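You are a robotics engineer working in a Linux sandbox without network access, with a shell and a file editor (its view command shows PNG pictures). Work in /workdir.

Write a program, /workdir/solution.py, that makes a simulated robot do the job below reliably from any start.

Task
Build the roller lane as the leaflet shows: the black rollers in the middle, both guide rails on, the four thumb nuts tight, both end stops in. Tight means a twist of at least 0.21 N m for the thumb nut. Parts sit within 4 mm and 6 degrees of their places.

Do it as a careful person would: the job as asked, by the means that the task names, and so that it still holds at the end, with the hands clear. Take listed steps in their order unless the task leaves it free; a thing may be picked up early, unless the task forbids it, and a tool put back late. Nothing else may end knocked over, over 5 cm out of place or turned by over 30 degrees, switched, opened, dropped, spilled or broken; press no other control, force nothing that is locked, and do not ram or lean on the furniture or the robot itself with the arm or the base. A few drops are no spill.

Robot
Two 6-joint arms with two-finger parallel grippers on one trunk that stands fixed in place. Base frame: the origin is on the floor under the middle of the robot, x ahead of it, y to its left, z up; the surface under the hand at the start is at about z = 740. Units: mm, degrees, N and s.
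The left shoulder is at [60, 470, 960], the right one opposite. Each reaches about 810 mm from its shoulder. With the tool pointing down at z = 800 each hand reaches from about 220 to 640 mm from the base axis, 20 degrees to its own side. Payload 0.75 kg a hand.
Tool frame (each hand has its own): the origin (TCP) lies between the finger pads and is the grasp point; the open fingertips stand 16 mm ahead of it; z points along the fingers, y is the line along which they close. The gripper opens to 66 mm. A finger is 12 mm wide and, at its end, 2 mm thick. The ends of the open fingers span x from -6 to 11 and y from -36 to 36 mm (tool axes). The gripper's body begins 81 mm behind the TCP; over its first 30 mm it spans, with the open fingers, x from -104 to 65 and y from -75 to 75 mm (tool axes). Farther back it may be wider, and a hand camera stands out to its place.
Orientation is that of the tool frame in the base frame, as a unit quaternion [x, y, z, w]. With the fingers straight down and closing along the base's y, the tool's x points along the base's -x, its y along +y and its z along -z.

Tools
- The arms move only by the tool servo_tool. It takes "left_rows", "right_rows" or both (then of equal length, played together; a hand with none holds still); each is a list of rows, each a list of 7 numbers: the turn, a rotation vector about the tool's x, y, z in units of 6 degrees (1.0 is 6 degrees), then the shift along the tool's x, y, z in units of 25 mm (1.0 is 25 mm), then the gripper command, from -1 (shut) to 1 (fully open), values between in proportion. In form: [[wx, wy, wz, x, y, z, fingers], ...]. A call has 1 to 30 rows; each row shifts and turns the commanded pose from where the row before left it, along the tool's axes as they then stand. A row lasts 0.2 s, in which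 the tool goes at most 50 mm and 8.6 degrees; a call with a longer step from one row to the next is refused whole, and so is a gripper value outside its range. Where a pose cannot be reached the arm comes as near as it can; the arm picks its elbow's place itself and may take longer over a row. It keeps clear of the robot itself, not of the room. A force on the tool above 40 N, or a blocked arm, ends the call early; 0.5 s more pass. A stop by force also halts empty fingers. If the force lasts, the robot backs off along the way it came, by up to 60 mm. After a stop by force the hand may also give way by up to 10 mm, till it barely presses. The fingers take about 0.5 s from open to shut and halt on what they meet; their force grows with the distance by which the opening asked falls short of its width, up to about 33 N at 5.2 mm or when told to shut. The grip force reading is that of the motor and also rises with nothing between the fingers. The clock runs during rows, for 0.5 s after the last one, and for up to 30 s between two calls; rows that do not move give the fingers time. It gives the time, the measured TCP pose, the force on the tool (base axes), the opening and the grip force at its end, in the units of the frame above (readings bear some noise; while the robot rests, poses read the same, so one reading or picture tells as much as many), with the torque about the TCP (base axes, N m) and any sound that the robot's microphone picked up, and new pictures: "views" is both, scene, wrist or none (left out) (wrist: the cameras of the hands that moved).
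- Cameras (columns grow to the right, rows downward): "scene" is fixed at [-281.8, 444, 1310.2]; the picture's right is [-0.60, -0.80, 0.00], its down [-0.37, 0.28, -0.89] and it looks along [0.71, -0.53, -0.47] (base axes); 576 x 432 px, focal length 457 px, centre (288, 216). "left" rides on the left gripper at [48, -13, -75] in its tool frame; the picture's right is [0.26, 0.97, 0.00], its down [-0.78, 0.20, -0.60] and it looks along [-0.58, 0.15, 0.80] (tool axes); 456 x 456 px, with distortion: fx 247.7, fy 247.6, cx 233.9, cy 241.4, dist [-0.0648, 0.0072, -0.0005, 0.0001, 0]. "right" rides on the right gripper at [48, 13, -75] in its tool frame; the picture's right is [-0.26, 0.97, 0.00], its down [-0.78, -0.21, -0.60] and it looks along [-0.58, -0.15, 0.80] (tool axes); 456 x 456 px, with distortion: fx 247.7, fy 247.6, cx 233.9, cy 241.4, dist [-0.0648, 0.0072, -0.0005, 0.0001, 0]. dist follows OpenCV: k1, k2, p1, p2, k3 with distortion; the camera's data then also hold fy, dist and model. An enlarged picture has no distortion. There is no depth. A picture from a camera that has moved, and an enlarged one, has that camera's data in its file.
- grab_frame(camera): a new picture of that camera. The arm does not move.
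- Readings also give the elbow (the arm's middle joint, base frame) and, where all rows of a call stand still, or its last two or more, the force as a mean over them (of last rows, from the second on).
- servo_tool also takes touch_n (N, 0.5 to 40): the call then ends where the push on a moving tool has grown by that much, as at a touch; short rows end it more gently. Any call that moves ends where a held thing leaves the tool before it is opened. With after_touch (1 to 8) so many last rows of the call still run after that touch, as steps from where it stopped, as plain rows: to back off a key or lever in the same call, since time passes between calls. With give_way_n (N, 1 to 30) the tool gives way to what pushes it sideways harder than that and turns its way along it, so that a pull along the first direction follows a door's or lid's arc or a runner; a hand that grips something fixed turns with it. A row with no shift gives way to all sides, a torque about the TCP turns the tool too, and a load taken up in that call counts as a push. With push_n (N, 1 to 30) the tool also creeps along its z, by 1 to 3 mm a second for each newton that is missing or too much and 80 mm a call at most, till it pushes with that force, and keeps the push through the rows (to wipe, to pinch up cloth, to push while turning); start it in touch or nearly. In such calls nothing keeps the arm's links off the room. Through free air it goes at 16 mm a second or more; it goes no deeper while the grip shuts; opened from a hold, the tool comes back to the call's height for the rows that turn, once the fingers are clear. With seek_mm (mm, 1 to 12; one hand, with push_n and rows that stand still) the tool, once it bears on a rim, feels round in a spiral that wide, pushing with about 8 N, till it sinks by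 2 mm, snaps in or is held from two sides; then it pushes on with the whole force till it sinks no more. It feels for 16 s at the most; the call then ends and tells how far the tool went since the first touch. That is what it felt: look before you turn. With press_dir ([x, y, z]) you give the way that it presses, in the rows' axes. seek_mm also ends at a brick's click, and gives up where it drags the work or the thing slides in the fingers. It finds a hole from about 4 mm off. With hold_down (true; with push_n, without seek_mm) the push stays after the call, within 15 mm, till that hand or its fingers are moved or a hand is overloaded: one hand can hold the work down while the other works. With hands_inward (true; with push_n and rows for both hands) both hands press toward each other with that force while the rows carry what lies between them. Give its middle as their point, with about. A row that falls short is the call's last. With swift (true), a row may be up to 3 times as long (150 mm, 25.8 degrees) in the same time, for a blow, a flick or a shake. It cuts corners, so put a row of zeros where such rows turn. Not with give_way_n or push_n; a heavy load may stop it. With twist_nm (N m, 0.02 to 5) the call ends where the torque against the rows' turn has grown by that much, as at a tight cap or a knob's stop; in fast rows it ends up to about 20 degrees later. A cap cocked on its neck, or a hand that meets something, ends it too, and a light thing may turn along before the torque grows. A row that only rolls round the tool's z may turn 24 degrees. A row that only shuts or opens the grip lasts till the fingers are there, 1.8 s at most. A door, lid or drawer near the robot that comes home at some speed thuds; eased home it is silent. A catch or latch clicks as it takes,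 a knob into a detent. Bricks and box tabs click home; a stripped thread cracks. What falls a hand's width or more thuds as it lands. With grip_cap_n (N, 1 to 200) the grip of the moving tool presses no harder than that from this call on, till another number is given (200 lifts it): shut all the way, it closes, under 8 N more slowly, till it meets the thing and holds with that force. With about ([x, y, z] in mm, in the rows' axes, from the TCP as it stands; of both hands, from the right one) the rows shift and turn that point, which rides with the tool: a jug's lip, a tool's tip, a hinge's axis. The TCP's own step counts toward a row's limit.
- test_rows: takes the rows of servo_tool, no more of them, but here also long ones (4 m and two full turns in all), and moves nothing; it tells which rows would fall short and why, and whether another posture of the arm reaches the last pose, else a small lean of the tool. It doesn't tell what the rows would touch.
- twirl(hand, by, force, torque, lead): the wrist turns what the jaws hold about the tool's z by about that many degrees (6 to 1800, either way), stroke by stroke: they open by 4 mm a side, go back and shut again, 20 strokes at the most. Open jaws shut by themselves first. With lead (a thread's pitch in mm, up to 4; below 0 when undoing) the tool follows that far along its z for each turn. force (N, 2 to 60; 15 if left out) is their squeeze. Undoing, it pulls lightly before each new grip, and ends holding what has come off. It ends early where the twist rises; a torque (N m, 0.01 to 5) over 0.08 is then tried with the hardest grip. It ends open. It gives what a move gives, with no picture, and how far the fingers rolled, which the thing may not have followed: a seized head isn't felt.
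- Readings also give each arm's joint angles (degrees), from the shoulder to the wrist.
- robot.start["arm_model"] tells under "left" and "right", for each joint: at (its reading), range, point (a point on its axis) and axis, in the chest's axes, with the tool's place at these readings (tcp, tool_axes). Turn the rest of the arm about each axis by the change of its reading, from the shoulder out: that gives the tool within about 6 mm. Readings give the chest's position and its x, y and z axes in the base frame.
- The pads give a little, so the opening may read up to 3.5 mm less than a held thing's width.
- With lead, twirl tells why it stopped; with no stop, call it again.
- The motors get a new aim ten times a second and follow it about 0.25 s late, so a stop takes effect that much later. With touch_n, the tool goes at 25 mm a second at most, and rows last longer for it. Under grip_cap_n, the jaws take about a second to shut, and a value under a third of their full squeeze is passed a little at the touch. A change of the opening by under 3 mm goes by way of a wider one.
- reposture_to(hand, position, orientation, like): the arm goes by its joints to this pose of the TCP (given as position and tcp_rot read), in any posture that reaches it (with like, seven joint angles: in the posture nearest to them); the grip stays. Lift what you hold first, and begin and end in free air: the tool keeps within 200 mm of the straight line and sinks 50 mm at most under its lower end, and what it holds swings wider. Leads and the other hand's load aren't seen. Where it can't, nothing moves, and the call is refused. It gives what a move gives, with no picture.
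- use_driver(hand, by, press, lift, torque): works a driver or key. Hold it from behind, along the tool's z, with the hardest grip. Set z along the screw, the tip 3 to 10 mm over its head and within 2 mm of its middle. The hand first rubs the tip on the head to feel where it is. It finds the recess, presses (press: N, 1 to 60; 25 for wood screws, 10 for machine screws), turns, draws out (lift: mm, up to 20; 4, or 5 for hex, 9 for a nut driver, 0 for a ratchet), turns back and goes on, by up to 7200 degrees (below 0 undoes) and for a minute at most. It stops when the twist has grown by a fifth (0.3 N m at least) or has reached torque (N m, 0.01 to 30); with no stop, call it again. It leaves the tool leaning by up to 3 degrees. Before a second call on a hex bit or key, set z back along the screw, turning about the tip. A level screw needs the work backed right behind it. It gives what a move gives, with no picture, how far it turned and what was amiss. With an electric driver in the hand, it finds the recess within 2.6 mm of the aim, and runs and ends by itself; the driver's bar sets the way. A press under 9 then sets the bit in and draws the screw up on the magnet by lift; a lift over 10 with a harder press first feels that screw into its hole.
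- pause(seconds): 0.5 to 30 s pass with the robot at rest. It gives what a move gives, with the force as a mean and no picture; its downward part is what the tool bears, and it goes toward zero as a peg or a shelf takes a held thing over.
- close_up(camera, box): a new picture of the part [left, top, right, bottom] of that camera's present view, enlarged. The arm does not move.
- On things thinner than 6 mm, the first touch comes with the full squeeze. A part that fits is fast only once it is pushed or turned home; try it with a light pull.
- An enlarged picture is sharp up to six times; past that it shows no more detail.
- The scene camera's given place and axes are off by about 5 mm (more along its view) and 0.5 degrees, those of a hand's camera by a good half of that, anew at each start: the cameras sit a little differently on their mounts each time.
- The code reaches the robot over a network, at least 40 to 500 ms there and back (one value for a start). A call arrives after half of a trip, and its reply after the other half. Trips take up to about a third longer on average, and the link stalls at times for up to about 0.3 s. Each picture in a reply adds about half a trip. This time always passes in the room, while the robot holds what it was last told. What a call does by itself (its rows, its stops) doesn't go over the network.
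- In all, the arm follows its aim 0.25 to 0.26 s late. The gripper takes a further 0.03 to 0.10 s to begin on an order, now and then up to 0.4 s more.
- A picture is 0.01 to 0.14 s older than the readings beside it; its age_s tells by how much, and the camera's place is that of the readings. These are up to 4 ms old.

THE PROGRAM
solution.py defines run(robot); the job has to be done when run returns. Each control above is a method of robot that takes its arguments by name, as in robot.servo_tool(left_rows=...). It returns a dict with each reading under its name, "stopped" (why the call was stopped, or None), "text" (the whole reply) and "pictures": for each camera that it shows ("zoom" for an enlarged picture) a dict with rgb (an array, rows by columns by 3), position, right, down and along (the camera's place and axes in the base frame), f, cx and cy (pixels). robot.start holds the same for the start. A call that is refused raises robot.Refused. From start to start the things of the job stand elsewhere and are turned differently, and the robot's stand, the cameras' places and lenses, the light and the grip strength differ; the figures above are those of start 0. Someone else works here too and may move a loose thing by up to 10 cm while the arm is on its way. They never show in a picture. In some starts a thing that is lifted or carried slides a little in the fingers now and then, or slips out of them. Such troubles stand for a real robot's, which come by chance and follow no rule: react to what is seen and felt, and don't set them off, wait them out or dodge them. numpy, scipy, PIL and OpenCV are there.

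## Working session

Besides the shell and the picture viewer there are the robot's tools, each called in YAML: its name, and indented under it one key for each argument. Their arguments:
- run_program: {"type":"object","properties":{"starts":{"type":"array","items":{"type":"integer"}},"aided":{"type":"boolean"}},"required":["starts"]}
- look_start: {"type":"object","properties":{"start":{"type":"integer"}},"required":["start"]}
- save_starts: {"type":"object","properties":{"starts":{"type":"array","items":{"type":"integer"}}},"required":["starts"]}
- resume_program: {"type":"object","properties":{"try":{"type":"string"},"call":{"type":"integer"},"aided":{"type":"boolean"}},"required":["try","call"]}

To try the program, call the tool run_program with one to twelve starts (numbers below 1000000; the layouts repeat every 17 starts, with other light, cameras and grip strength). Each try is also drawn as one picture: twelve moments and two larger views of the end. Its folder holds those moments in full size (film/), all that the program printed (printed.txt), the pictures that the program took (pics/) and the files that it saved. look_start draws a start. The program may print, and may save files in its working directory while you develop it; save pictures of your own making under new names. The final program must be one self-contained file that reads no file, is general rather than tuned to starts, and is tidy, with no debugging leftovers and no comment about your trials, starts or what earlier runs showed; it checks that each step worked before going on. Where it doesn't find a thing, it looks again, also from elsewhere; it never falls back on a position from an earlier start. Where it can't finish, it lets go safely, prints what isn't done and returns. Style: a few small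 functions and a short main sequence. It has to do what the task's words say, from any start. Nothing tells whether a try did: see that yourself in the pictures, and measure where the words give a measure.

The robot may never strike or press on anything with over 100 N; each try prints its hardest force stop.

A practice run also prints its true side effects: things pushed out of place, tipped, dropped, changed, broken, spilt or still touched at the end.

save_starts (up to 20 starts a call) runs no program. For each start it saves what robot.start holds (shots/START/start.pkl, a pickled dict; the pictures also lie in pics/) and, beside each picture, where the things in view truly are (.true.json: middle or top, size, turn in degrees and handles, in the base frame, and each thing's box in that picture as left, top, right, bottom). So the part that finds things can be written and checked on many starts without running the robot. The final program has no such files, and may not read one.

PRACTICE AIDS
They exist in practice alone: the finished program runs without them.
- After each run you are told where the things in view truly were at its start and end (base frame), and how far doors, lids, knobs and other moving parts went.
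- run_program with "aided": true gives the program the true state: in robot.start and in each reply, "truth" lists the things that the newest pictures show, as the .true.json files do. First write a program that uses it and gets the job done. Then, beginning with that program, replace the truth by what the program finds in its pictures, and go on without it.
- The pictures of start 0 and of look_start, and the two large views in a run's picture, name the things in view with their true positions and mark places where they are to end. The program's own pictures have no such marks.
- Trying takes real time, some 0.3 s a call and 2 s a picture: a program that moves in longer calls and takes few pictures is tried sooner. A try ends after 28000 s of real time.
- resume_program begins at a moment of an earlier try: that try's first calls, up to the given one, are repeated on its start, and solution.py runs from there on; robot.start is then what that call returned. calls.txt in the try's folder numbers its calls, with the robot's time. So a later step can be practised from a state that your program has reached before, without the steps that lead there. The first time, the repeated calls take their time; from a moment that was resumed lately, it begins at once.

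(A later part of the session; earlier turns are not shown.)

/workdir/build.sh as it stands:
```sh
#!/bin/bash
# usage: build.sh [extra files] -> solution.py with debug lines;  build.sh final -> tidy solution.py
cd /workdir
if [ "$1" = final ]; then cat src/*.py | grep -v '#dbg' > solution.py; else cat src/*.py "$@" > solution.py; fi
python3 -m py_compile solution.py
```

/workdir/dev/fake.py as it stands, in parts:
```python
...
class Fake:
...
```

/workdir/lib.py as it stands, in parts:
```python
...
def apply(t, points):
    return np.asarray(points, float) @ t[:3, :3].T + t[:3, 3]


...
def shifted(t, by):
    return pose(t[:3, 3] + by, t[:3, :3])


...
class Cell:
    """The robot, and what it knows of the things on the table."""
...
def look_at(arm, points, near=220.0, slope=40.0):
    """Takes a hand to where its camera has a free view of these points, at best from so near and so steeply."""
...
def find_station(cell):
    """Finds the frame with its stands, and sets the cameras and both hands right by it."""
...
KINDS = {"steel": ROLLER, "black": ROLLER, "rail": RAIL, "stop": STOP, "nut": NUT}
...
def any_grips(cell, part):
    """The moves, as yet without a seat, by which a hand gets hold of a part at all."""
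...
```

```bash
cd /workdir; cat src/j_nut.py src/k_main.py; cat dev/fake.py
```

```text
# ---------------------------------------------------------------- turning a nut

TIGHT, (NUT_WIDTH, NUT_OPENING) = .21, NUT.jaws()


class Wrench:
    """A hand that turns a nut on its stud, stroke by stroke, by orbiting round it."""

    def __init__(self, arm, home, hold):
        self.arm, self.home, self.hold = arm, home, hold
        self.first, self.length = self.widest_arc()

    def pose(self, height, angle):
        return shifted(self.home, height * Z) @ pose(rotation=turn(Z, angle)) @ self.hold

    def widest_arc(self, step=5):
        """The first angle and the length of the best stroke."""
        arm, costs = self.arm, []
        nuts = [p for p in arm.cell.parts if gap(p.pose, self.home)[0] < 20]
        obstacles = arm.cell.obstacles(arm, nuts, with_other=False)
        for angle in range(0, 360, step):
            low, high = self.pose(0, angle), self.pose(14, angle)
            cost = max(arm.strain(low), arm.strain(high))
            costs.append(cost if cost < 1.2 and arm.clearance(low, obstacles, NUT_OPENING) > 1 else np.inf)
        for count in range(130 // step, 3, -1):
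            sums = sum(np.roll(costs, k) for k in range(count + 1))
            if sums.min() < np.inf:
                return step * int(sums.argmin()), step * count
        return 0, 0

    def stroke(self, height, length, width=0.0, halting=False):
        """Grips the nut, turns it clockwise, lets go and swings back. Returns the twists at its halts and at its end."""
        arm, first, wide = self.arm, self.first - (self.length - length) / 2, NUT_OPENING
        angles = np.linspace(first, first - length, int(length / 7.5) + 2)
        path = [arm.angles(self.pose(max(height - PITCH * (first - a) / 360, 0), a)) for a in angles]
        start, again = self.pose(max(height, 0), first), self.pose(max(height - PITCH * length / 360, 0), first)
        if np.linalg.norm(arm.miss(start, [PAD])) > 2.2 or gap(arm.goal, start)[1] > 3:
            slide(arm, start, wide)
            arm.settle(start, 2.2, tries=4)
        twists = []
        for leg in [path[:1] * 3 + path[1:2]] + [[q] for q in path[2:]] if halting else [path[:1] * 3 + path[1:]]:
            if arm.play(leg, width) or abs(arm.opening - max(width, NUT_WIDTH)) > 4.5:
                raise Trouble("the fingers lost the nut")
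            twists.append(arm.torque[2])
        gripped, twist = arm.opening, max(twists)  #dbg
        if halting: trace("   halts", width, twists)  #dbg
        trace("   stroke h %.1f len %d op %.1f twist %.2f lag %.1f" % (height, length, gripped, twist, to_twist(self.pose(height, first - length) @ inv(arm.pose))[5]), arm.miss(self.pose(max(height, 0), first - length), [PAD])[0])  #dbg
        if arm.play(path[-1:] * 3 + path[-2:0:-1] + [arm.angles(again)], wide):
            raise Trouble("the fingers caught on the nut")
        arm.correct(again, [PAD], .5, shoulder_cost=2.5)
        return twists

    def run_down(self, height):
        """Turns the nut down from a height, at last in short strokes. Tells whether it then resists as a tight one does."""
        short, twist, firm = min(44, self.length), 0, 0
        while height > 3 or (height > -.3 and twist < 1.2 * TIGHT):
            length = self.length if height > .7 else short
            twist = self.stroke(height, length)[0]
            height -= PITCH * length / 360
        friction = np.mean(self.stroke(height, short, NUT_OPENING, halting=True))
        for _ in range(8):
            firm = firm + 1 if max(self.stroke(height, short, halting=True)) - friction > TIGHT else 0
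            if firm == 2:
                return True
        return False

    def inspect(self, nut):
        """Looks, from just above it, how high the nut is over its seat."""
        arm, above = self.arm, self.pose(nut.position[2] - self.home[2, 3] + 22, self.first - self.length / 2)
        if gap(arm.goal, above)[0] < 40:
            slide(arm, shifted(arm.goal, (above[2, 3] - arm.goal[2, 3]) * Z))
        else:
            travel(arm, above)
        if not locate(arm.cell, close_looks(arm, nut, helped=False), nut, (.5, .5, 3, .5, .5, .1)):
            arm.cell.forget(nut)
            raise Trouble("the nut is not seen on its stud")
        height = nut.position[2] - self.home[2, 3]
        trace("HEIGHT", height, error_of(arm.cell, nut))  #dbg
        nut.put(shifted(self.home, max(height, 0) * Z), nut.parent, nut.cov)
        return height


def tighten(cell, seat):
    """Runs a nut down its stud till it sits on the rail and resists with the twist that is asked for."""
    nut, home = cell.built[seat], cell.frame.pose @ seat.local
    options = [(Wrench(arm, home, hold), cost) for arm in cell.arms for cost, hold in NUT.grips]
    wrench = max(options, key=lambda o: o[0].length * (1 - cell.whim() / 2) - 15 * o[1])[0]
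    if not wrench.length:
        raise Trouble(f"no hand can turn the {seat.name}")
    trace("WRENCH", wrench.arm.name, wrench.first, wrench.length, np.degrees(np.arcsin(wrench.hold[0, 2])), "call", cell.n)  #dbg
    park(wrench.arm.other)
    wrench.arm.width = NUT_OPENING
    height = wrench.inspect(nut)
    travel(wrench.arm, wrench.pose(height + 22, wrench.first))
    wrench.arm.settle(wrench.pose(height + 22, wrench.first), 1.5)
    resists = wrench.run_down(height)
    nut.put(home, nut.parent, nut.cov)
    if wrench.inspect(nut) > 2.2 or not resists:
        raise Trouble(f"the {seat.name} is not tight yet")
    cell.tight.add(seat)


# ---------------------------------------------------------------- the job

def recover(cell):
    """Draws the hands away from the work, and finds again what was lost."""
    for arm in cell.arms:
        if arm.held and not holds(arm):
            cell.forget(arm.held)
            arm.held = None
        if arm.clearance(arm.pose, cell.obstacles(arm), load=arm.held) < 12:
            if arm.held:
                arm.play(arm.line(shifted(arm.pose, 40 * Z), 5))
            else:
                let_go(arm)
    if cell.missing():
        with suppress(Trouble):
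            survey(cell)
        claim(cell)


def insist(cell, step, *arguments):
    """Does a step, recovering and trying again for as long as that gets the job on."""
    cell.setbacks, most = 0, cell.progress
    while True:
        try:
            if cell.setbacks:
                recover(cell)
            return step(cell, *arguments)
        except Trouble as trouble:
            trace("TROUBLE", trouble, "call", cell.n)  #dbg
            cell.setbacks, most = 1 + cell.setbacks * (cell.progress <= most), max(most, cell.progress)
            if cell.setbacks > 7:
                raise


def empty_hands(cell, but=None):
    """Puts down what the hands hold, but for one kind of part."""
    for arm in cell.arms:
        if arm.held and arm.held.kind != but:
            put_aside(cell, arm.held)


def in_the_way(cell, seat):
    """The loose parts that lie in a seat or, for a roller's seat, anywhere in the frame."""
    inside = [box((-60, 60), (-165, 165), (0, 30), "table")] * (seat in ROLLER_SEATS)
    room = Hull(corners_of((SHAPES[seat.kind], cell.frame.pose @ seat.local), (inside, cell.frame.pose)))
    return [p for p in cell.on(None) if Hull(corners_of((p.solids, p.pose))).distances(room, p.pose[:3, :3]).min() < 0]


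def fill(cell, seat):
    """Brings a part into a seat, in as many moves as that takes."""
    for _ in range(8):
        if seat in cell.built:
            return
        blocking = in_the_way(cell, seat)
        empty_hands(cell, but=None if blocking else seat.kind)
        fitting = [p for p in blocking if p.kind == seat.kind][:1]
        if len(blocking) > len(fitting):
            put_aside(cell, next(p for p in blocking if p not in fitting))
        else:
            carry_out(plan(cell, seat, fitting))
    raise Trouble(f"the {seat.name} does not get to its place")


def review(cell, seats):
    """Looks from above whether the parts of a step all still sit in their seats."""
    for arm in cell.arms:
        look_at(arm, apply(cell.frame.pose, [[0, arm.side * 120, BAR_TOP]]), 300, 55)
    edges = confirm(cell, [cell.picture(arm) for arm in cell.arms], [cell.built[seat] for seat in seats])
    show(edges, "review")  #dbg
    for seat in seats:
        trace("REVIEW", seat.name, seat in cell.built and [misfit(cell.built[seat], cell.frame.pose @ seat.local, seat), agreement(edges, cell.built[seat])])  #dbg
        if seat in cell.built and not sits(cell.built[seat], cell.frame.pose @ seat.local, seat, doubt=2):
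            cell.forget(cell.built[seat])
    claim(cell)
    if any(seat not in cell.built for seat in seats):
        raise Trouble(f"a {seats[0].kind} has left its place")


def complete(cell, seats):
    """Does one step of the leaflet."""
    for seat in seats:
        fill(cell, seat)
        if seat in NUT_SEATS and seat not in cell.tight:
            tighten(cell, seat)
    if seats is not NUT_SEATS:
        review(cell, seats)


def withdraw(cell):
    """Puts down what the hands still hold, and takes them clear."""
    empty_hands(cell)
    for arm in cell.arms:
        park(arm)


def build(cell):
    find_station(cell)
    sort_rollers(cell)
    insist(cell, survey)
    for seats in (ROLLER_SEATS, RAIL_SEATS, NUT_SEATS, STOP_SEATS):
        insist(cell, complete, seats)


def run(robot):
    cell = Cell(robot)
    for stage in (build, lambda cell: insist(cell, withdraw)):
        try:
            stage(cell)
        except Trouble as trouble:
            print("Stopped:", trouble)
    undone = [seat.name for seat in SEATS if seat not in cell.built or (seat in NUT_SEATS and seat not in cell.tight)]
    print("Not done: " + ", ".join(undone) if undone else "The roller lane is built.")
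# kinematic stand-in robot, for catching plain errors before a real run
import sys,pickle,json,numpy as np,importlib.util,os
os.environ['OMP_NUM_THREADS']='1'
spec=importlib.util.spec_from_file_location('sol','/workdir/solution.py'); S=importlib.util.module_from_spec(spec); spec.loader.exec_module(S)
S.lead=lambda *a:np.zeros(6); S.holds=lambda *a:True
def find_station(cell):
    truth=cell.robot.start['truth']; pose,turn,Z=S.pose,S.turn,S.Z
    r1=min((t for t in truth if 'roller' in t['name']),key=lambda t:t['centre'][0])['centre']
    cell.frame.local=pose([r1[0]+167,r1[1]-335,740.])
    for t in truth:
        c=np.array(t['centre']); R=turn(Z,t['yaw']); n=t['name']
        if 'roller' in n: k,T=('steel' if 'steel' in n else 'black'),pose(c,turn(Z,90))
        elif 'rail' in n: k,T='rail',pose(c-[0,0,18],R)
        elif 'stop' in n: k,T='stop',pose(c-[0,0,41],turn(Z,90))
        elif 'nut' in n: k,T='nut',pose(c-[0,0,9],R)
        else: continue
        cell.add(k,T,None if k in ('nut','rail') else cell.frame)
    for a in cell.arms: S.park(a)
    for arm in cell.arms:
        S.look_at(arm, S.apply(cell.frame.pose, [[0, arm.side * 110, 60]]), 330,65); S.park(arm)
S.find_station=find_station; S.sort_rollers=lambda c:None
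S.confirm=lambda *a:[]; S.locate=lambda *a:True; S.sight=lambda *a:None; S.show=lambda *a:None; S.agreement=lambda *a:(1,99); S.error_of=lambda *a:''
def stroke(w,h,l,width=0,halting=False):
    arm=w.arm; S.slide(arm,w.pose(max(h,0),w.first)); w.n=getattr(w,'n',0)+1; return [.1 if h>0 or width else .5]
S.Wrench.stroke=stroke
class Fake:
    class Refused(Exception): pass
    def __init__(s,n,to=None):
        s.start=pickle.load(open(f'/workdir/shots/{n}/start.pkl','rb')); T={}
        for c in ('scene','left','right'):
            for t in json.load(open(f'/workdir/shots/{n}/pics/000_{c}.true.json'))['things']: T[(t['name'],tuple(t['centre']))]=t
        s.start['truth']=list(T.values()); s.n=0
        if to:
            r1=min((t for t in T.values() if 'roller' in t['name']),key=lambda t:t['centre'][0])['centre']; d=np.array([to[0]-r1[0]-167,to[1]-r1[1]+335,0])
            for t in T.values(): t['centre']=list(t['centre']+d)
        s.T={h:S.pose(s.start[h+'_position'],S.Rotation.from_quat(s.start[h+'_tcp_rot']).as_matrix()) for h in('left','right')}; s.op={'left':66,'right':66}
    def reply(s):
        r={'stopped':None,'text':''}; s.n+=1
        for h,sg in(('left',1),('right',-1)):
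            q=S.joints(np.array([60,470.*sg,960]),s.T[h])*[-sg,1,1,-sg,1,-sg]; held=getattr(CELL[0],h).held if CELL else None
            r.update({h+'_position':s.T[h][:3,3].copy(),h+'_tcp_rot':S.Rotation.from_matrix(s.T[h][:3,:3]).as_quat(),h+'_joint angles':np.insert(q,2,0),h+'_opening':max(s.op[h],S.KINDS[held.kind].widths[0] if held else 0),h+'_wrist_force':[0,0,0],h+'_ft_torque':[0,0,0],h+'_finger_force':0})
        return r
    def servo_tool(s,**a):
        for h in('left','right'):
            R=a.get(h+'_rows',[]); assert len(R)<=30
            for r in R:
                assert np.linalg.norm(r[:3])*6<=8.6 and np.linalg.norm(r[3:6])*25<=50,r
                s.T[h]=s.T[h]@S.from_twist(np.r_[np.array(r[3:6])*25,np.array(r[:3])*6]); s.op[h]=33*(r[6]+1)
        return s.reply()
    def test_rows(s,**a): return {'stopped':None,'text':'every row is in reach'}
    def twirl(s,**a): return s.reply()
    reposture_to=twirl
    pause=twirl
    def grab_frame(s,camera,**a):
        d=dict(s.start['pictures'][camera]); return {'stopped':None,'text':'','pictures':{camera:d,'zoom':d}}
    close_up=grab_frame
CELL=[]; init=S.Cell.__init__
def i2(s,r): CELL.clear(); init(s,r); CELL.append(s)
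S.Cell.__init__=i2
if __name__=='__main__':
    for n in sys.argv[1:]:
        os.makedirs(f'/tmp/fake/{n}',exist_ok=True); os.chdir(f'/tmp/fake/{n}'); open('trace.txt','w')
        v=list(map(int,n.split(':'))); f=Fake(v[0],v[1:]); print(n,end=' '); S.run(f); sys.stdout.flush()
```

```bash
cd /workdir; cat src/g_find.py
```

```text
# ---------------------------------------------------------------- finding things

PROBES = {kind: probes(solids) for kind, solids in SHAPES.items()}
# Places on the table (lane axes) for the left and the right camera to look at, round by round.
LOOKS = [((-110, 190), (-130, -300)), ((-130, 40), (-110, -190)), ((0, 60), (-140, -430)),
         ((-230, 120), (-20, -80)), ((-200, 330), (-250, -230)), ((20, 260), (0, -430)), ((-60, 520), (-80, -560))]


def station_probe():
    """Points on the frame, on the stops in their holder and on the table beside the frame."""
    sets = [probes(frame_solids(), 1.5)] + [(apply(t, PROBES["stop"][0]), PROBES["stop"][1]) for t in HOLDER]
    bare = [(x, y, 0) for x in (-45, 0, 45) for y in (-100, -50, 0, 50, 100)]
    bare += [(x, y, 0) for x in (-90, -45, 0, 45, 90) for y in (-222, 222)]
    sets += [(bare, np.zeros(len(bare), int))] * 2
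    return tuple(np.concatenate(column) for column in zip(*sets))


def find_frame(cell, pictures, reach, step):
    """Where some pictures show the frame, within reach of where it is believed to be."""
    for picture in pictures:
        picture.expect(cell.left.bodies + cell.right.bodies)
    steps = np.arange(-reach, reach + 1, step)
    poses = [shifted(cell.frame.pose, [x, y, 0]) for x in steps for y in steps]
    return hunt(by_colour(pictures, *station_probe()), poses, [4, 4, 0, 0, 0, 0])


def align(cell, picture, carrier):
    """Sets a camera, or the hand that carries it, right by the frame in its picture. Tells whether that worked."""
    believed, apparent = carrier.local, find_frame(cell, [picture], 66, 6)
    best = (.55, believed)
    for yaw in (0, -5, 5):
        for x, y in ((0, 0), (0, 20), (0, -20), (15, 0), (-15, 0)):
            if best[0] < .72:
                carrier.local = cell.frame.pose @ inv(apparent @ pose([x, y, 0], turn(Z, yaw))) @ believed
                wanted = [cell.frame, cell.stands, *cell.on(cell.frame)]
                share, count = agreement(fit([picture], cell.bodies(), wanted, [carrier], 8, 24, [believed])[0])
                best = max(best, (share * (count > 100), carrier.local), key=lambda b: b[0])
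    carrier.local = best[1]
    trace("align", best[0], gap(believed, best[1]))  #dbg
    return best[1] is not believed


def align_hand(arm, picture):
    """Finds by the fingers how a hand's camera sits, and by the frame where the hand truly is."""
    cell = arm.cell
    fit([picture], cell.bodies(), arm.fingers, [arm.camera])
    return align(cell, picture, arm.tool) and bool(cell.measure([picture]))


def find_station(cell):
    """Finds the frame with its stands, and sets the cameras and both hands right by it."""
    cameras = {"scene": cell.scene_camera, "left": cell.left.camera, "right": cell.right.camera}
    pictures = [Picture(cell.robot.start["pictures"][name], camera) for name, camera in cameras.items()]
    cell.frame.local = find_frame(cell, pictures, 240, 12)
    for kind, places in (("stop", HOLDER), ("steel", RACK)):
        for place in places:
            cell.add(kind, cell.frame.pose @ place, cell.frame)
    aligned = [align_hand(arm, picture) for arm, picture in zip(cell.arms, pictures[1:])]
    for arm in cell.arms:
        arm.anchor()
        park(arm)
    if align(cell, cell.picture(), cell.scene_camera):
        cell.scene_camera.cov = spread(1, .1)
    for arm, done in zip(cell.arms, aligned):
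        for near, slope in ((330, 65), (400, 50), (280, 80), (350, 35)):
            look_at(arm, apply(cell.frame.pose, [[0, arm.side * 110, BAR_TOP]]), near, slope)
            arm.set_fingers(28)
            done = align_hand(arm, cell.picture(arm))
            arm.width = OPEN
            park(arm)
            if done:
                break
        else:
            raise Trouble(f"the {arm.name} camera does not find the frame")


def sort_rollers(cell):
    """Tells the black rollers in the rack from the steel ones."""
    rollers = [p for p in cell.parts if p.kind == "steel"]
    look_at(cell.left, np.array([p.position for p in rollers]) + ROLLER_RADIUS * Z, 300, 65)
    picture = cell.picture(cell.left)
    picture.expect(cell.left.bodies + cell.right.bodies)
    dark = by_colour([picture], *probes(SHAPES["black"][:1], 12))(np.array([p.pose for p in rollers]))
    trace("dark", dark)  #dbg
    for k in np.argsort(-dark)[:COUNTS["black"]]:
        rollers[k].kind, rollers[k].solids = "black", SHAPES["black"]
    show(cell.measure([picture]), "rack")  #dbg


def shown(edges, part, least=.55):
    share, count = agreement(edges, part)
    return share > least and share * count >= 8


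def confirm(cell, pictures, parts, glimpsed=()):
    """Corrects the places of some parts and forgets those that the pictures deny. Returns the matched edges."""
    for part in [*parts, *glimpsed]:
        part.cov = spread(2.5, 2.5, 1, 1, 1, 1.5)
    edges = cell.measure(pictures, [*parts, *glimpsed])
    for part in [*parts, *glimpsed]:
        share, count = agreement(edges, part)
        if count >= 12 and share < (.15 if part in glimpsed else .4):
            trace("denied", part.kind, part.position, share, count)  #dbg
            cell.forget(part)
    return edges


def stray_spots(cell, pictures, paint, heights):
    """Places (lane axes) at some heights where the pictures show a paint that nothing known accounts for."""
    spots = [np.zeros((0, 3))]
    for picture in pictures:
        rows, columns = np.nonzero(picture.vote[paint] > .6)
        if len(rows):
            eye, rays = picture.camera.position, picture.rays(np.c_[columns, rows])
            for far in (TABLE_Z + np.c_[heights] - eye[2]) / np.minimum(rays[:, 2], -1e-3):
                spots.append((eye + rays * far[:, None])[far < picture.distance[rows, columns] + 5])
    spots = np.unique(np.round(apply(inv(cell.frame.pose), np.vstack(spots)) / 6), axis=0) * 6
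    return spots[(spots[:, :2] > [TABLE_EDGE - 10, -660]).all(1) & (spots[:, :2] < [160, 660]).all(1)]


def guesses(cell, pictures, kind):
    """The likeliest poses of a missing part: in a seat or a stand, and on the table in each way that it can lie."""
    points, paints = PROBES[kind]
    slides = {"nut": np.c_[[0, 4, 8]] * Z, "stop": np.c_[range(-50, 51, 5)] * X}.get(kind, [0 * X])
    for seat in [seat for seat in SEATS if seat.kind == kind and seat not in cell.built] + free_stands(cell, kind):
        places = cell.frame.pose @ seat.local @ [pose(by) for by in slides]
        yield 0, places[by_colour(pictures, points, paints)(places).argmax()]
    spots = stray_spots(cell, pictures, paints[0], [14])[:, :2]
    spots = spots[::len(spots) // 250 + 1]
    floors = TRAY_Z * (np.abs(spots - TRAY) < TRAY_HALF).all(1)
    turns = np.array([pose(rotation=turn(Z, a)) for a in range(0, 360, 60 if kind == "nut" else 8)])
    for rank, rest in enumerate(RESTS[kind] if len(spots) else []):
        poses = np.concatenate([cell.frame.pose @ pose(at) @ turns for at in np.c_[spots, floors]])
        yield 2 * (rank > 0 and not cell.setbacks), hunt(by_colour(pictures, apply(rest, points), paints), poses, [4, 4, 0, 0, 0, 4]) @ rest


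def wild_guesses(cell, pictures, kind, count=20000):
    """Likely poses of a part that has fallen, and may lie anyhow on anything."""
    (points, paints), dice, roll = PROBES[kind], cell.dice, 180 * (KINDS[kind] is not ROLLER)
    spots = apply(cell.frame.pose, stray_spots(cell, pictures, paints[0], np.arange(6, 120, 6)))
    spots = spots[np.argsort(-sum(p.support(spots, paints[0]) for p in pictures))[:len(spots) // 5]]
    coarse = fine = colour = by_colour(pictures, points, paints)
    if kind in CONTOURS:
        coarse, fine = (lambda poses, contour=by_contour(pictures, kind, paints[0], blur):
                        contour(poses) + (.1 if kind == "steel" else .3) * colour(poses) for blur in (8, 4))
    for _ in range(8 if len(spots) else 0):
        angles = np.c_[dice.uniform(-roll, roll, count), dice.laplace(0, 12, count), dice.uniform(-180, 180, count)]
        poses = np.tile(SAME, (count, 1, 1))
        poses[:, :3, :3] = Rotation.from_euler("xyz", angles, degrees=True).as_matrix()
        on_part = dice.choice(points, count) * dice.uniform([0, 1, 1], 1, (count, 3))
        poses[:, :3, 3] = dice.choice(spots, count) - (poses[:, :3, :3] @ on_part[..., None])[..., 0]
        yield 2, hunt(fine, [hunt(coarse, poses, [12, 5, 5, roll / 9, 5, 5])], [5, 2, 2, roll / 18, 2, 2])


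def painted(pictures, part):
    """How well the pictures show the paints that a part turns toward them, from -1 to 1."""
    points = apply(part.pose, probes(part.solids, 20)[0])
    votes = np.concatenate([p.support(points, cast([part], p.camera.position, unit(points - p.camera.position))[1]) for p in pictures])
    return votes.sum() / max(np.count_nonzero(votes), 1)


def discover(cell, pictures, kind):
    """Looks for a missing part where such parts lie and, after a setback, anywhere. Returns it if it is found."""
    for picture in pictures:
        picture.expect(cell.bodies() + [cell.bounds])
    best = (0, None)
    for source in (guesses, wild_guesses)[:1 + bool(cell.setbacks)]:
        for rank, guess in source(cell, pictures, kind) if best[0] < 1.75 else ():
            if kind == "steel" or by_colour(pictures, *PROBES[kind])(guess[None])[0] > .2:
                part = cell.add(kind, guess)
                edges = cell.measure(pictures, [part], learn=False)
                share, count = agreement(edges, part)
                trace("   candidate", kind, rank, part.position, share, count, painted(pictures, part))  #dbg
                if shown(edges, part) and (not cell.setbacks or count > (8 if kind == "nut" else 50)):
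                    best = max(best, (share + painted(pictures, part) - .1 * rank, part), key=lambda b: b[0])
                cell.parts.remove(part)
    cell.parts += [best[1]] if best[1] else []
    return best[1]


def surroundings(part):
    """Points round a part that an enlarged picture of it should take in."""
    points = apply(part.pose, KINDS[part.kind].points)
    return np.vstack([points + [x, y, z] for x in (-24, 24) for y in (-24, 24) for z in (-28, 38)])


def gather(cell, eyes, pictures, kind):
    """Finds the missing parts of a kind. After a setback, enlarged pictures tell which way up a nut lies."""
    while kind in cell.missing():
        part = discover(cell, pictures, kind)
        if part and kind == "nut" and cell.setbacks:
            cell.parts.remove(part)
            closer = [cell.picture(eye, surroundings(part)) for eye in eyes]
            snap(cell, closer, None, "closer", kind=kind)  #dbg
            part = discover(cell, closer, kind)
        if not part:
            return


def survey(cell):
    """Looks over the table, first where a part was lost and then from more and more places, till every part is known."""
    arms = [arm for arm in cell.arms if not arm.held]
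    eyes = arms + [None] * bool(cell.setbacks)
    for spots in [(spot, spot) for spot in cell.losses[-1:]] + LOOKS:
        for arm in arms:
            arm.width = OPEN
            with suppress(Trouble):
                look_at(arm, apply(cell.frame.pose, [[*spots[arm.side < 0], 20]]), 320, 65)
        pictures = [cell.picture(eye) for eye in eyes]
        confirm(cell, pictures, cell.on(None))
        for kind in cell.missing():
            gather(cell, eyes, pictures, kind)
        show(confirm(cell, pictures, cell.on(None)), "survey")  #dbg
        report(cell)  #dbg
        if not cell.missing():
            return
    raise Trouble(f"no more of these can be found: {', '.join(cell.missing())}")


def close_looks(arm, part, helped=True):
    """Pictures of a part from the hand at it, and enlarged ones from the other hand and the scene camera."""
    return [arm.cell.picture(arm)] + [arm.cell.picture(eye, surroundings(part)) for eye in [None] + [arm.other] * helped]


def locate(cell, pictures, part, doubt):
    """Fits a part to the pictures, hunting for it farther off if need be. Tells whether they show it."""
    believed, part.cov = part.pose, spread(*doubt)
    edges = cell.measure(pictures, [part])
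    show(edges, part.kind)  #dbg
    trace("locate", part.kind, to_twist(inv(believed) @ part.pose), [agreement([e], part) for e in edges])  #dbg
    if shown(edges, part, .7):
        return True
    pictures = [e.picture for e in edges if e is edges[0] or agreement([e])[0] > .25]
    edges = cell.measure(pictures, [part], learn=False)
    results = [(agreement(edges, part)[0] * shown(edges, part), part.pose)]
    for picture in pictures:
        picture.expect([b for b in cell.bodies() if b is not part])
    judge = by_outline(edges, part) if part.kind == "steel" else by_colour(pictures, *PROBES[part.kind])
    for scale in (1, 2, 4):
        part.put(hunt(judge, [believed], scale * np.array(doubt)), part.parent, part.cov)
        edges = cell.measure(pictures, [part], learn=False)
        trace("  hunted", to_twist(inv(believed) @ part.pose), [agreement([e], part) for e in edges])  #dbg
        results.append((agreement(edges, part)[0] * shown(edges, part), part.pose))
    share, where = max(results, key=lambda r: r[0])
    part.put(where if share else believed, part.parent, part.cov)
    return share > 0
```

```bash
cd /workdir; for n in 16:445:-100 13:595:-100 1:595:0; do echo "== $n"; grep -E "^MOVE|TROUBLE" /tmp/fake/$n/trace.txt | cut -c1-200 | head -40; done; cat dev/tools.py | head -80
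```

```text
== 16:445:-100
MOVE left steel [356. 235. 771.] -> hand [-119.9  100.1  165. ] cost 1.95 grip -18.86 36.00 tilt 0.00 call 18
MOVE right steel [325.11   0.11 905.01] -> steel roller 1 [   0.  -112.5   54.5] cost 1.56 grip -3.86 36.00 tilt 8.00 call 29
MOVE left black [434. 235. 771.] -> black roller 2 [  0.  -37.5  54.5] cost 1.81 grip 0.37 12.00 tilt 48.00 call 67
MOVE left black [512. 235. 771.] -> black roller 3 [ 0.  37.5 54.5] cost 0.68 grip 0.37 12.00 tilt 32.00 call 107
MOVE left steel [278. 235. 771.] -> steel roller 4 [  0.  112.5  54.5] cost 0.18 grip 5.00 -15.00 tilt 0.00 call 143
MOVE right rail [269. -90. 740.] -> far guide rail [90.  0. 60.] cost 0.10 grip 4.52 -12.00 tilt 0.00 call 187
MOVE right rail [ 214. -146.  740.] -> near guide rail [-90.   0.  60.] cost 1.68 grip 2.50 0.00 tilt 0.00 call 226
MOVE right nut [ 344. -399.  746.] -> far right thumb nut [  90. -150.   64.] cost 0.06 grip -0.17 15.00 tilt 0.00 call 274
MOVE right nut [ 262. -296.  740.] -> near right thumb nut [ -90. -150.   64.] cost 0.06 grip -0.17 15.00 tilt 0.00 call 343
MOVE right nut [ 290. -412.  746.] -> far left thumb nut [ 90. 150.  64.] cost 1.23 grip -3.69 35.00 tilt 0.00 call 410
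TROUBLE no hand can bring a part to the place of the near left thumb nut call 481
TROUBLE no hand can bring a part to the place of the near left thumb nut call 483
TROUBLE no hand can bring a part to the place of the near left thumb nut call 483
TROUBLE no hand can bring a part to the place of the near left thumb nut call 483
TROUBLE no hand can bring a part to the place of the near left thumb nut call 483
== 13:595:-100
MOVE right nut [594. -81. 740.] -> table [ -80. -468.    0.] cost 0.77 grip -3.69 35.00 tilt 0.00 call 18
TROUBLE the left camera finds no place to look from call 30
MOVE right nut [ 515.   -568.    762.01] -> table [ -80. -468.    0.] cost 0.00 grip -3.68 35.00 tilt 0.00 call 30
TROUBLE the left camera finds no place to look from call 32
MOVE right nut [ 515.   -568.    762.01] -> table [ -80. -468.    0.] cost 0.37 grip -3.68 35.00 tilt 0.00 call 32
TROUBLE the left camera finds no place to look from call 34
MOVE right nut [ 515.   -568.    762.01] -> table [ -80. -468.    0.] cost 0.34 grip -3.68 35.00 tilt 0.00 call 34
TROUBLE the left camera finds no place to look from call 36
MOVE right nut [ 515.   -568.    762.01] -> table [ -80. -468.    0.] cost 0.73 grip -3.68 35.00 tilt 0.00 call 36
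TROUBLE the left camera finds no place to look from call 38
MOVE right nut [ 515.   -568.    762.01] -> table [ -80. -468.    0.] cost 0.34 grip -3.68 35.00 tilt 0.00 call 38
TROUBLE the left camera finds no place to look from call 40
MOVE right nut [ 515.   -568.    762.01] -> table [ -80. -468.    0.] cost 0.06 grip -3.68 35.00 tilt 0.00 call 40
TROUBLE the left camera finds no place to look from call 42
MOVE right nut [ 515.   -568.    762.01] -> table [ -80. -468.    0.] cost 0.72 grip -3.68 35.00 tilt 0.00 call 42
TROUBLE the left camera finds no place to look from call 44
MOVE right nut [ 515.   -568.    762.01] -> table [ -80. -468.    0.] cost 0.00 grip -3.68 35.00 tilt 0.00 call 44
TROUBLE the left camera finds no place to look from call 46
MOVE right nut [ 515.   -568.    762.01] -> table [ -80. -468.    0.] cost 0.00 grip -3.68 35.00 tilt 0.00 call 46
TROUBLE the left camera finds no place to look from call 48
MOVE right nut [ 515.   -568.    762.01] -> table [ -80. -468.    0.] cost 0.11 grip -3.68 35.00 tilt 0.00 call 48
TROUBLE the left camera finds no place to look from call 50
MOVE right nut [ 515.   -568.    762.01] -> table [ -80. -468.    0.] cost 0.44 grip -3.68 35.00 tilt 0.00 call 50
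TROUBLE the left camera finds no place to look from call 52
MOVE right nut [ 515.   -568.    762.01] -> table [ -80. -468.    0.] cost 0.09 grip -3.68 35.00 tilt 0.00 call 52
TROUBLE the left camera finds no place to look from call 54
MOVE right nut [ 515.   -568.    762.01] -> table [ -80. -468.    0.] cost 0.21 grip -3.68 35.00 tilt 0.00 call 54
TROUBLE the left camera finds no place to look from call 56
MOVE right nut [ 515.   -568.    762.01] -> table [ -80. -468.    0.] cost 0.69 grip -3.68 35.00 tilt 0.00 call 56
TROUBLE the left camera finds no place to look from call 58
MOVE right nut [ 515.   -568.    762.01] -> table [ -80. -468.    0.] cost 0.83 grip -3.68 35.00 tilt 0.00 call 58
TROUBLE the left camera finds no place to look from call 60
== 1:595:0
MOVE left steel [506. 335. 771.] -> hand [-159.8    0.1  165. ] cost 2.68 grip -18.86 36.00 tilt 0.00 call 18
MOVE right steel [435.19   0.1  904.99] -> steel roller 1 [   0.  -112.5   54.5] cost 2.20 grip -16.78 24.00 tilt 0.00 call 30
MOVE left black [584. 335. 771.] -> black roller 2 [  0.  -37.5  54.5] cost 2.91 grip -1.78 24.00 tilt 48.00 call 65
MOVE left black [662. 335. 771.] -> black roller 3 [ 0.  37.5 54.5] cost 2.28 grip -1.78 24.00 tilt 32.00 call 101
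MOVE left steel [428. 335. 771.] -> steel roller 4 [  0.  112.5  54.5] cost 0.62 grip -1.78 24.00 tilt 8.00 call 137
MOVE right rail [383.  10. 740.] -> hand [-136.06  -26.56  210.75] cost 1.95 grip -34.51 40.00 tilt 0.00 call 180
MOVE left rail [458.94 -26.54 950.75] -> hand [-160.84  -43.57  221.67] cost 0.88 grip 32.50 0.00 tilt 0.00 call 191
MOVE right rail [434.17 -43.58 961.68] -> hand [-212.44   51.86  202.61] cost 2.95 grip -57.83 30.00 tilt 0.00 call 209
MOVE left rail [382.55  51.87 942.6 ] -> hand [-106.39  -40.69  226.67] cost 0.65 grip 32.50 0.00 tilt 0.00 call 221
TROUBLE no hand can bring a part to the place of the far guide rail call 238
TROUBLE no hand can bring a part to the place of the far guide rail call 238
TROUBLE no hand can bring a part to the place of the far guide rail call 238
TROUBLE no hand can bring a part to the place of the far guide rail call 238
TROUBLE no hand can bring a part to the place of the far guide rail call 238
TROUBLE no hand can bring a part to the place of the far guide rail call 238
TROUBLE no hand can bring a part to the place of the far guide rail call 238
TROUBLE no hand can bring a part to the place of the far guide rail call 238
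MOVE right rail [488.6  -40.7  966.67] -> table [-210.    0.    0.] cost 0.49 grip 2.50 0.00 tilt 0.00 call 238

import pickle, time, os
np.set_printoptions(precision=2, suppress=True, linewidth=170)
LOG=[]
def dump(): pickle.dump(LOG,open('log.pkl','wb'))
def down(yaw=0,lean=(0,0)):
    return Rotation.from_rotvec(np.radians([lean[1],-lean[0],0])).as_matrix()@turn(Z,yaw)@np.diag([-1.,1,-1])
def draw(e,scale=1.0,text=None):
    im=cv2.resize(e.picture.raw.astype(np.uint8),None,fx=scale,fy=scale,interpolation=cv2.INTER_CUBIC)
    err=e.error() if hasattr(e,'found') else np.zeros(len(e.pixels)); q=getattr(e,'quality',np.ones(len(err)))
    for p,r,w in zip(e.pixels,err,q):
        c=(0,255,0) if w>.3 and abs(r)<1 else (255,160,0) if w>.3 else (255,0,255)
        cv2.circle(im,tuple(np.round(((p+.5)*scale-.5)*8).astype(int)),8,c,-1,cv2.LINE_AA,3)
    if text: cv2.putText(im,text,(3,14),0,.45,(0,255,255),1,cv2.LINE_AA)
    return im
def sheet(ims,name,cols=4):
    h=max(i.shape[0] for i in ims); w=max(i.shape[1] for i in ims)
    W=np.zeros((h*((len(ims)+cols-1)//cols),w*cols,3),np.uint8)
    for j,i in enumerate(ims): W[j//cols*h:j//cols*h+i.shape[0],j%cols*w:j%cols*w+i.shape[1]]=i
    cv2.imwrite(name,W[:,:,::-1])
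def campose(c):
    R=np.c_[c['right'],c['down'],c['along']]; u,_,v=np.linalg.svd(R); return pose(c['position'],u@v)

SHEET=[]; NOW=[0]
def show(edges,tag):
    for k,e in enumerate(edges): cv2.imwrite('ov_%04d_%d.jpg'%(NOW[0],k),draw(e,text=tag+' %.2f %d'%agreement([e])+' #%d'%NOW[0])[:,:,::-1],[cv2.IMWRITE_JPEG_QUALITY,88])
def trace(*a):
    def f(x):
        if isinstance(x,(list,tuple)): return '['+' '.join(f(y) for y in x)+']'
        if isinstance(x,(float,np.floating)): return '%.2f'%x
        return str(x)
    with open('trace.txt','a') as o: print(*map(f,a),file=o)
def truth_of(cell,name,near):
    name={'steel':'roller','black':'roller'}.get(name,name)
    T=[t for t in getattr(cell,'last_truth',[]) if name in t['name']]
    if not T: return None
    t=min(T,key=lambda t:np.linalg.norm(np.array(t['centre'])-near)); return t['centre'],t['yaw'],t.get('tilt')
_call=Cell.call
def call(self,tool,**a):
    r=_call(self,tool,**a); self.n=NOW[0]=getattr(self,'n',0)+1
    if r.get('truth') and r.get('pictures'):
        if getattr(self,'truth_n',-9)!=self.n-1: self.last_truth=[]
        self.last_truth=self.last_truth+r['truth']; self.truth_n=self.n
    self.last=r
    if 'left_position' in r:
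        LOG.append(dict(n=self.n,tool=tool,t=r.get('t'),stopped=r.get('stopped'),args={k:v for k,v in a.items() if 'rows' not in k},
            **{x.name:dict(rows=len(a.get(x.name+'_rows',[])),c=joints(x.shoulder,x.command),way=x.way.copy(),q=x.q.copy(),qi=joints(x.shoulder,x.read),target=x.target.copy(),F=x.force.copy(),M=x.torque.copy(),
               held=x.held.kind if x.held else None,op=x.opening,ff=x.grip_force,width=x.width,pose=x.pose.copy(),shoulder=x.shoulder) for x in self.arms}))
    if r.get('stopped'): trace('   STOP',self.n,tool,r['stopped'])
    if 'out of reach' in r.get('text','') or 'fall short' in r.get('text',''): trace('   REACH',self.n,tool,[l[:300] for l in r['text'].split('\n') if 'out of reach' in l or 'fall short' in l])
    odd=[l[:200] for l in r.get('text','').split('\n') if l and not l.startswith(('t:','left_','right_','chest','left joints','right joints','truth')) and tool in ('servo_tool','pause') and not r.get('stopped')]
    if odd: trace('   TEXT',self.n,odd)
    return r
Cell.call=call
def save_sheets():
    for k,i in enumerate(SHEET): cv2.imwrite(f'ov_{k:03d}.jpg',i[:,:,::-1],[cv2.IMWRITE_JPEG_QUALITY,88])
Cell.n=0
def error_of(cell,part):
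    """estimate minus truth of the part's centre, lane offset removed"""
    if not getattr(cell,'last_truth',None): return ''
    c=apply(part.pose,{'rail':[0,0,18],'stop':[0,0,41.5],'nut':[0,0,9.4]}.get(part.kind,[0,0,0]))
    T=cell.robot.start['truth']; R=[t for t in T if 'roller' in t['name']]
    r1=min(R,key=lambda t:t['centre'][0])['centre']; C=np.array([r1[0]+167,r1[1]-335,740.])
    c=apply(inv(cell.frame.pose),c)+C; t=truth_of(cell,part.kind,c)
    return '' if t is None else ['err',c-t[0],'true',np.array(t[0])-C,t[1],t[2]]
def report(cell):
    for p in cell.on(None): trace('   know',p.kind,apply(inv(cell.frame.pose),p.position),to_twist(p.pose)[3:],error_of(cell,p))
_run=run
def run(robot):
    t=time.process_time(); pickle.dump(robot.start,open('start.pkl','wb'))
    try: _run(robot)
    except Exception:
        import traceback; trace('CRASH',traceback.format_exc()); print('CRASH')
    finally: dump(); trace('END calls',NOW[0],'cpu',time.process_time()-t,'MB',__import__('resource').getrusage(0).ru_maxrss//1024); save_sheets()

def state_of(cell):
    names={id(cell.frame):'frame',id(cell.left.tool):'left',id(cell.right.tool):'right'}
    return dict(frame=cell.frame.local.copy(),scene=(cell.scene_camera.local.copy(),cell.scene_camera.cov),
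        arms={a.name:dict(tool=a.tool.local.copy(),cov=a.tool.cov.copy(),camera=a.camera.local.copy(),opening=a.opening,q=a.q.copy(),read=a.read.copy(),mean=a.slack.mean.copy(),scov=a.slack.cov.copy(),held=cell.parts.index(a.held) if a.held in cell.parts else None) for a in cell.arms},
        parts=[(p.kind,p.local.copy(),names.get(id(p.parent)),p.cov) for p in cell.parts],built={s.name:cell.parts.index(p) for s,p in cell.built.items()})
```

```bash
cd /workdir; cp -r src src_035; python3 - <<'E'
import sys; sys.path.insert(0,'/workdir/dev'); from ed import sub
sub('i_','''    look_at(arm.other, apply(shifted(where, seat.rim * Z), KINDS[part.kind].points) - 6 * X)
''','''    with suppress(Trouble):
        look_at(arm.other, apply(shifted(where, seat.rim * Z), KINDS[part.kind].points) - 6 * X)
''')
E
./build.sh dev/tools.py; cp solution.py lib.py
cat > dev/t_far.py <<'E'
import sys,os; sys.path.insert(0,'/workdir/dev'); os.makedirs('/tmp/fake/x',exist_ok=True); os.chdir('/tmp/fake/x')
import numpy as np
from fake import S,Fake
v=list(map(int,sys.argv[1].split(':'))); f=Fake(v[0],v[1:]); cell=S.Cell(f); S.find_station(cell)
cell.squeeze=22
for p in cell.parts:
    if p.kind=='nut':
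        print(p.position)
        for m in S.any_grips(cell,p): print('   ',m.arm.name,round(m.cost,2),np.degrees(np.arcsin(m.hold[0,2])).round(),m.hold[2,2].round(2))
E
python3 dev/t_far.py 16:445:-100 2>&1 | grep -v "^    .* 0\.[0-9]*$" | head -50
```

```text
[ 224. -479.  740.]
[ 344. -399.  746.]
    right 0.02 0.0 -1.0
    right 0.06 15.0 -0.97
    right 0.17 25.0 -0.91
    right 0.44 35.0 -0.82
    right 1.25 42.0 -0.74
    right 1.24 48.0 -0.67
    right 1.67 54.0 -0.59
    right 1.79 60.0 -0.5
[ 262. -296.  740.]
    right 0.1 0.0 -1.0
    right 0.06 15.0 -0.97
    right 0.18 25.0 -0.91
    right 0.63 35.0 -0.82
    right 1.35 42.0 -0.74
    right 2.2 48.0 -0.67
[ 290. -412.  746.]
    right 0.32 0.0 -1.0
    right 0.07 15.0 -0.97
    right 0.27 25.0 -0.91
    right 0.77 35.0 -0.82
    right 1.23 42.0 -0.74
    right 1.6 48.0 -0.67
    right 1.96 54.0 -0.59
```

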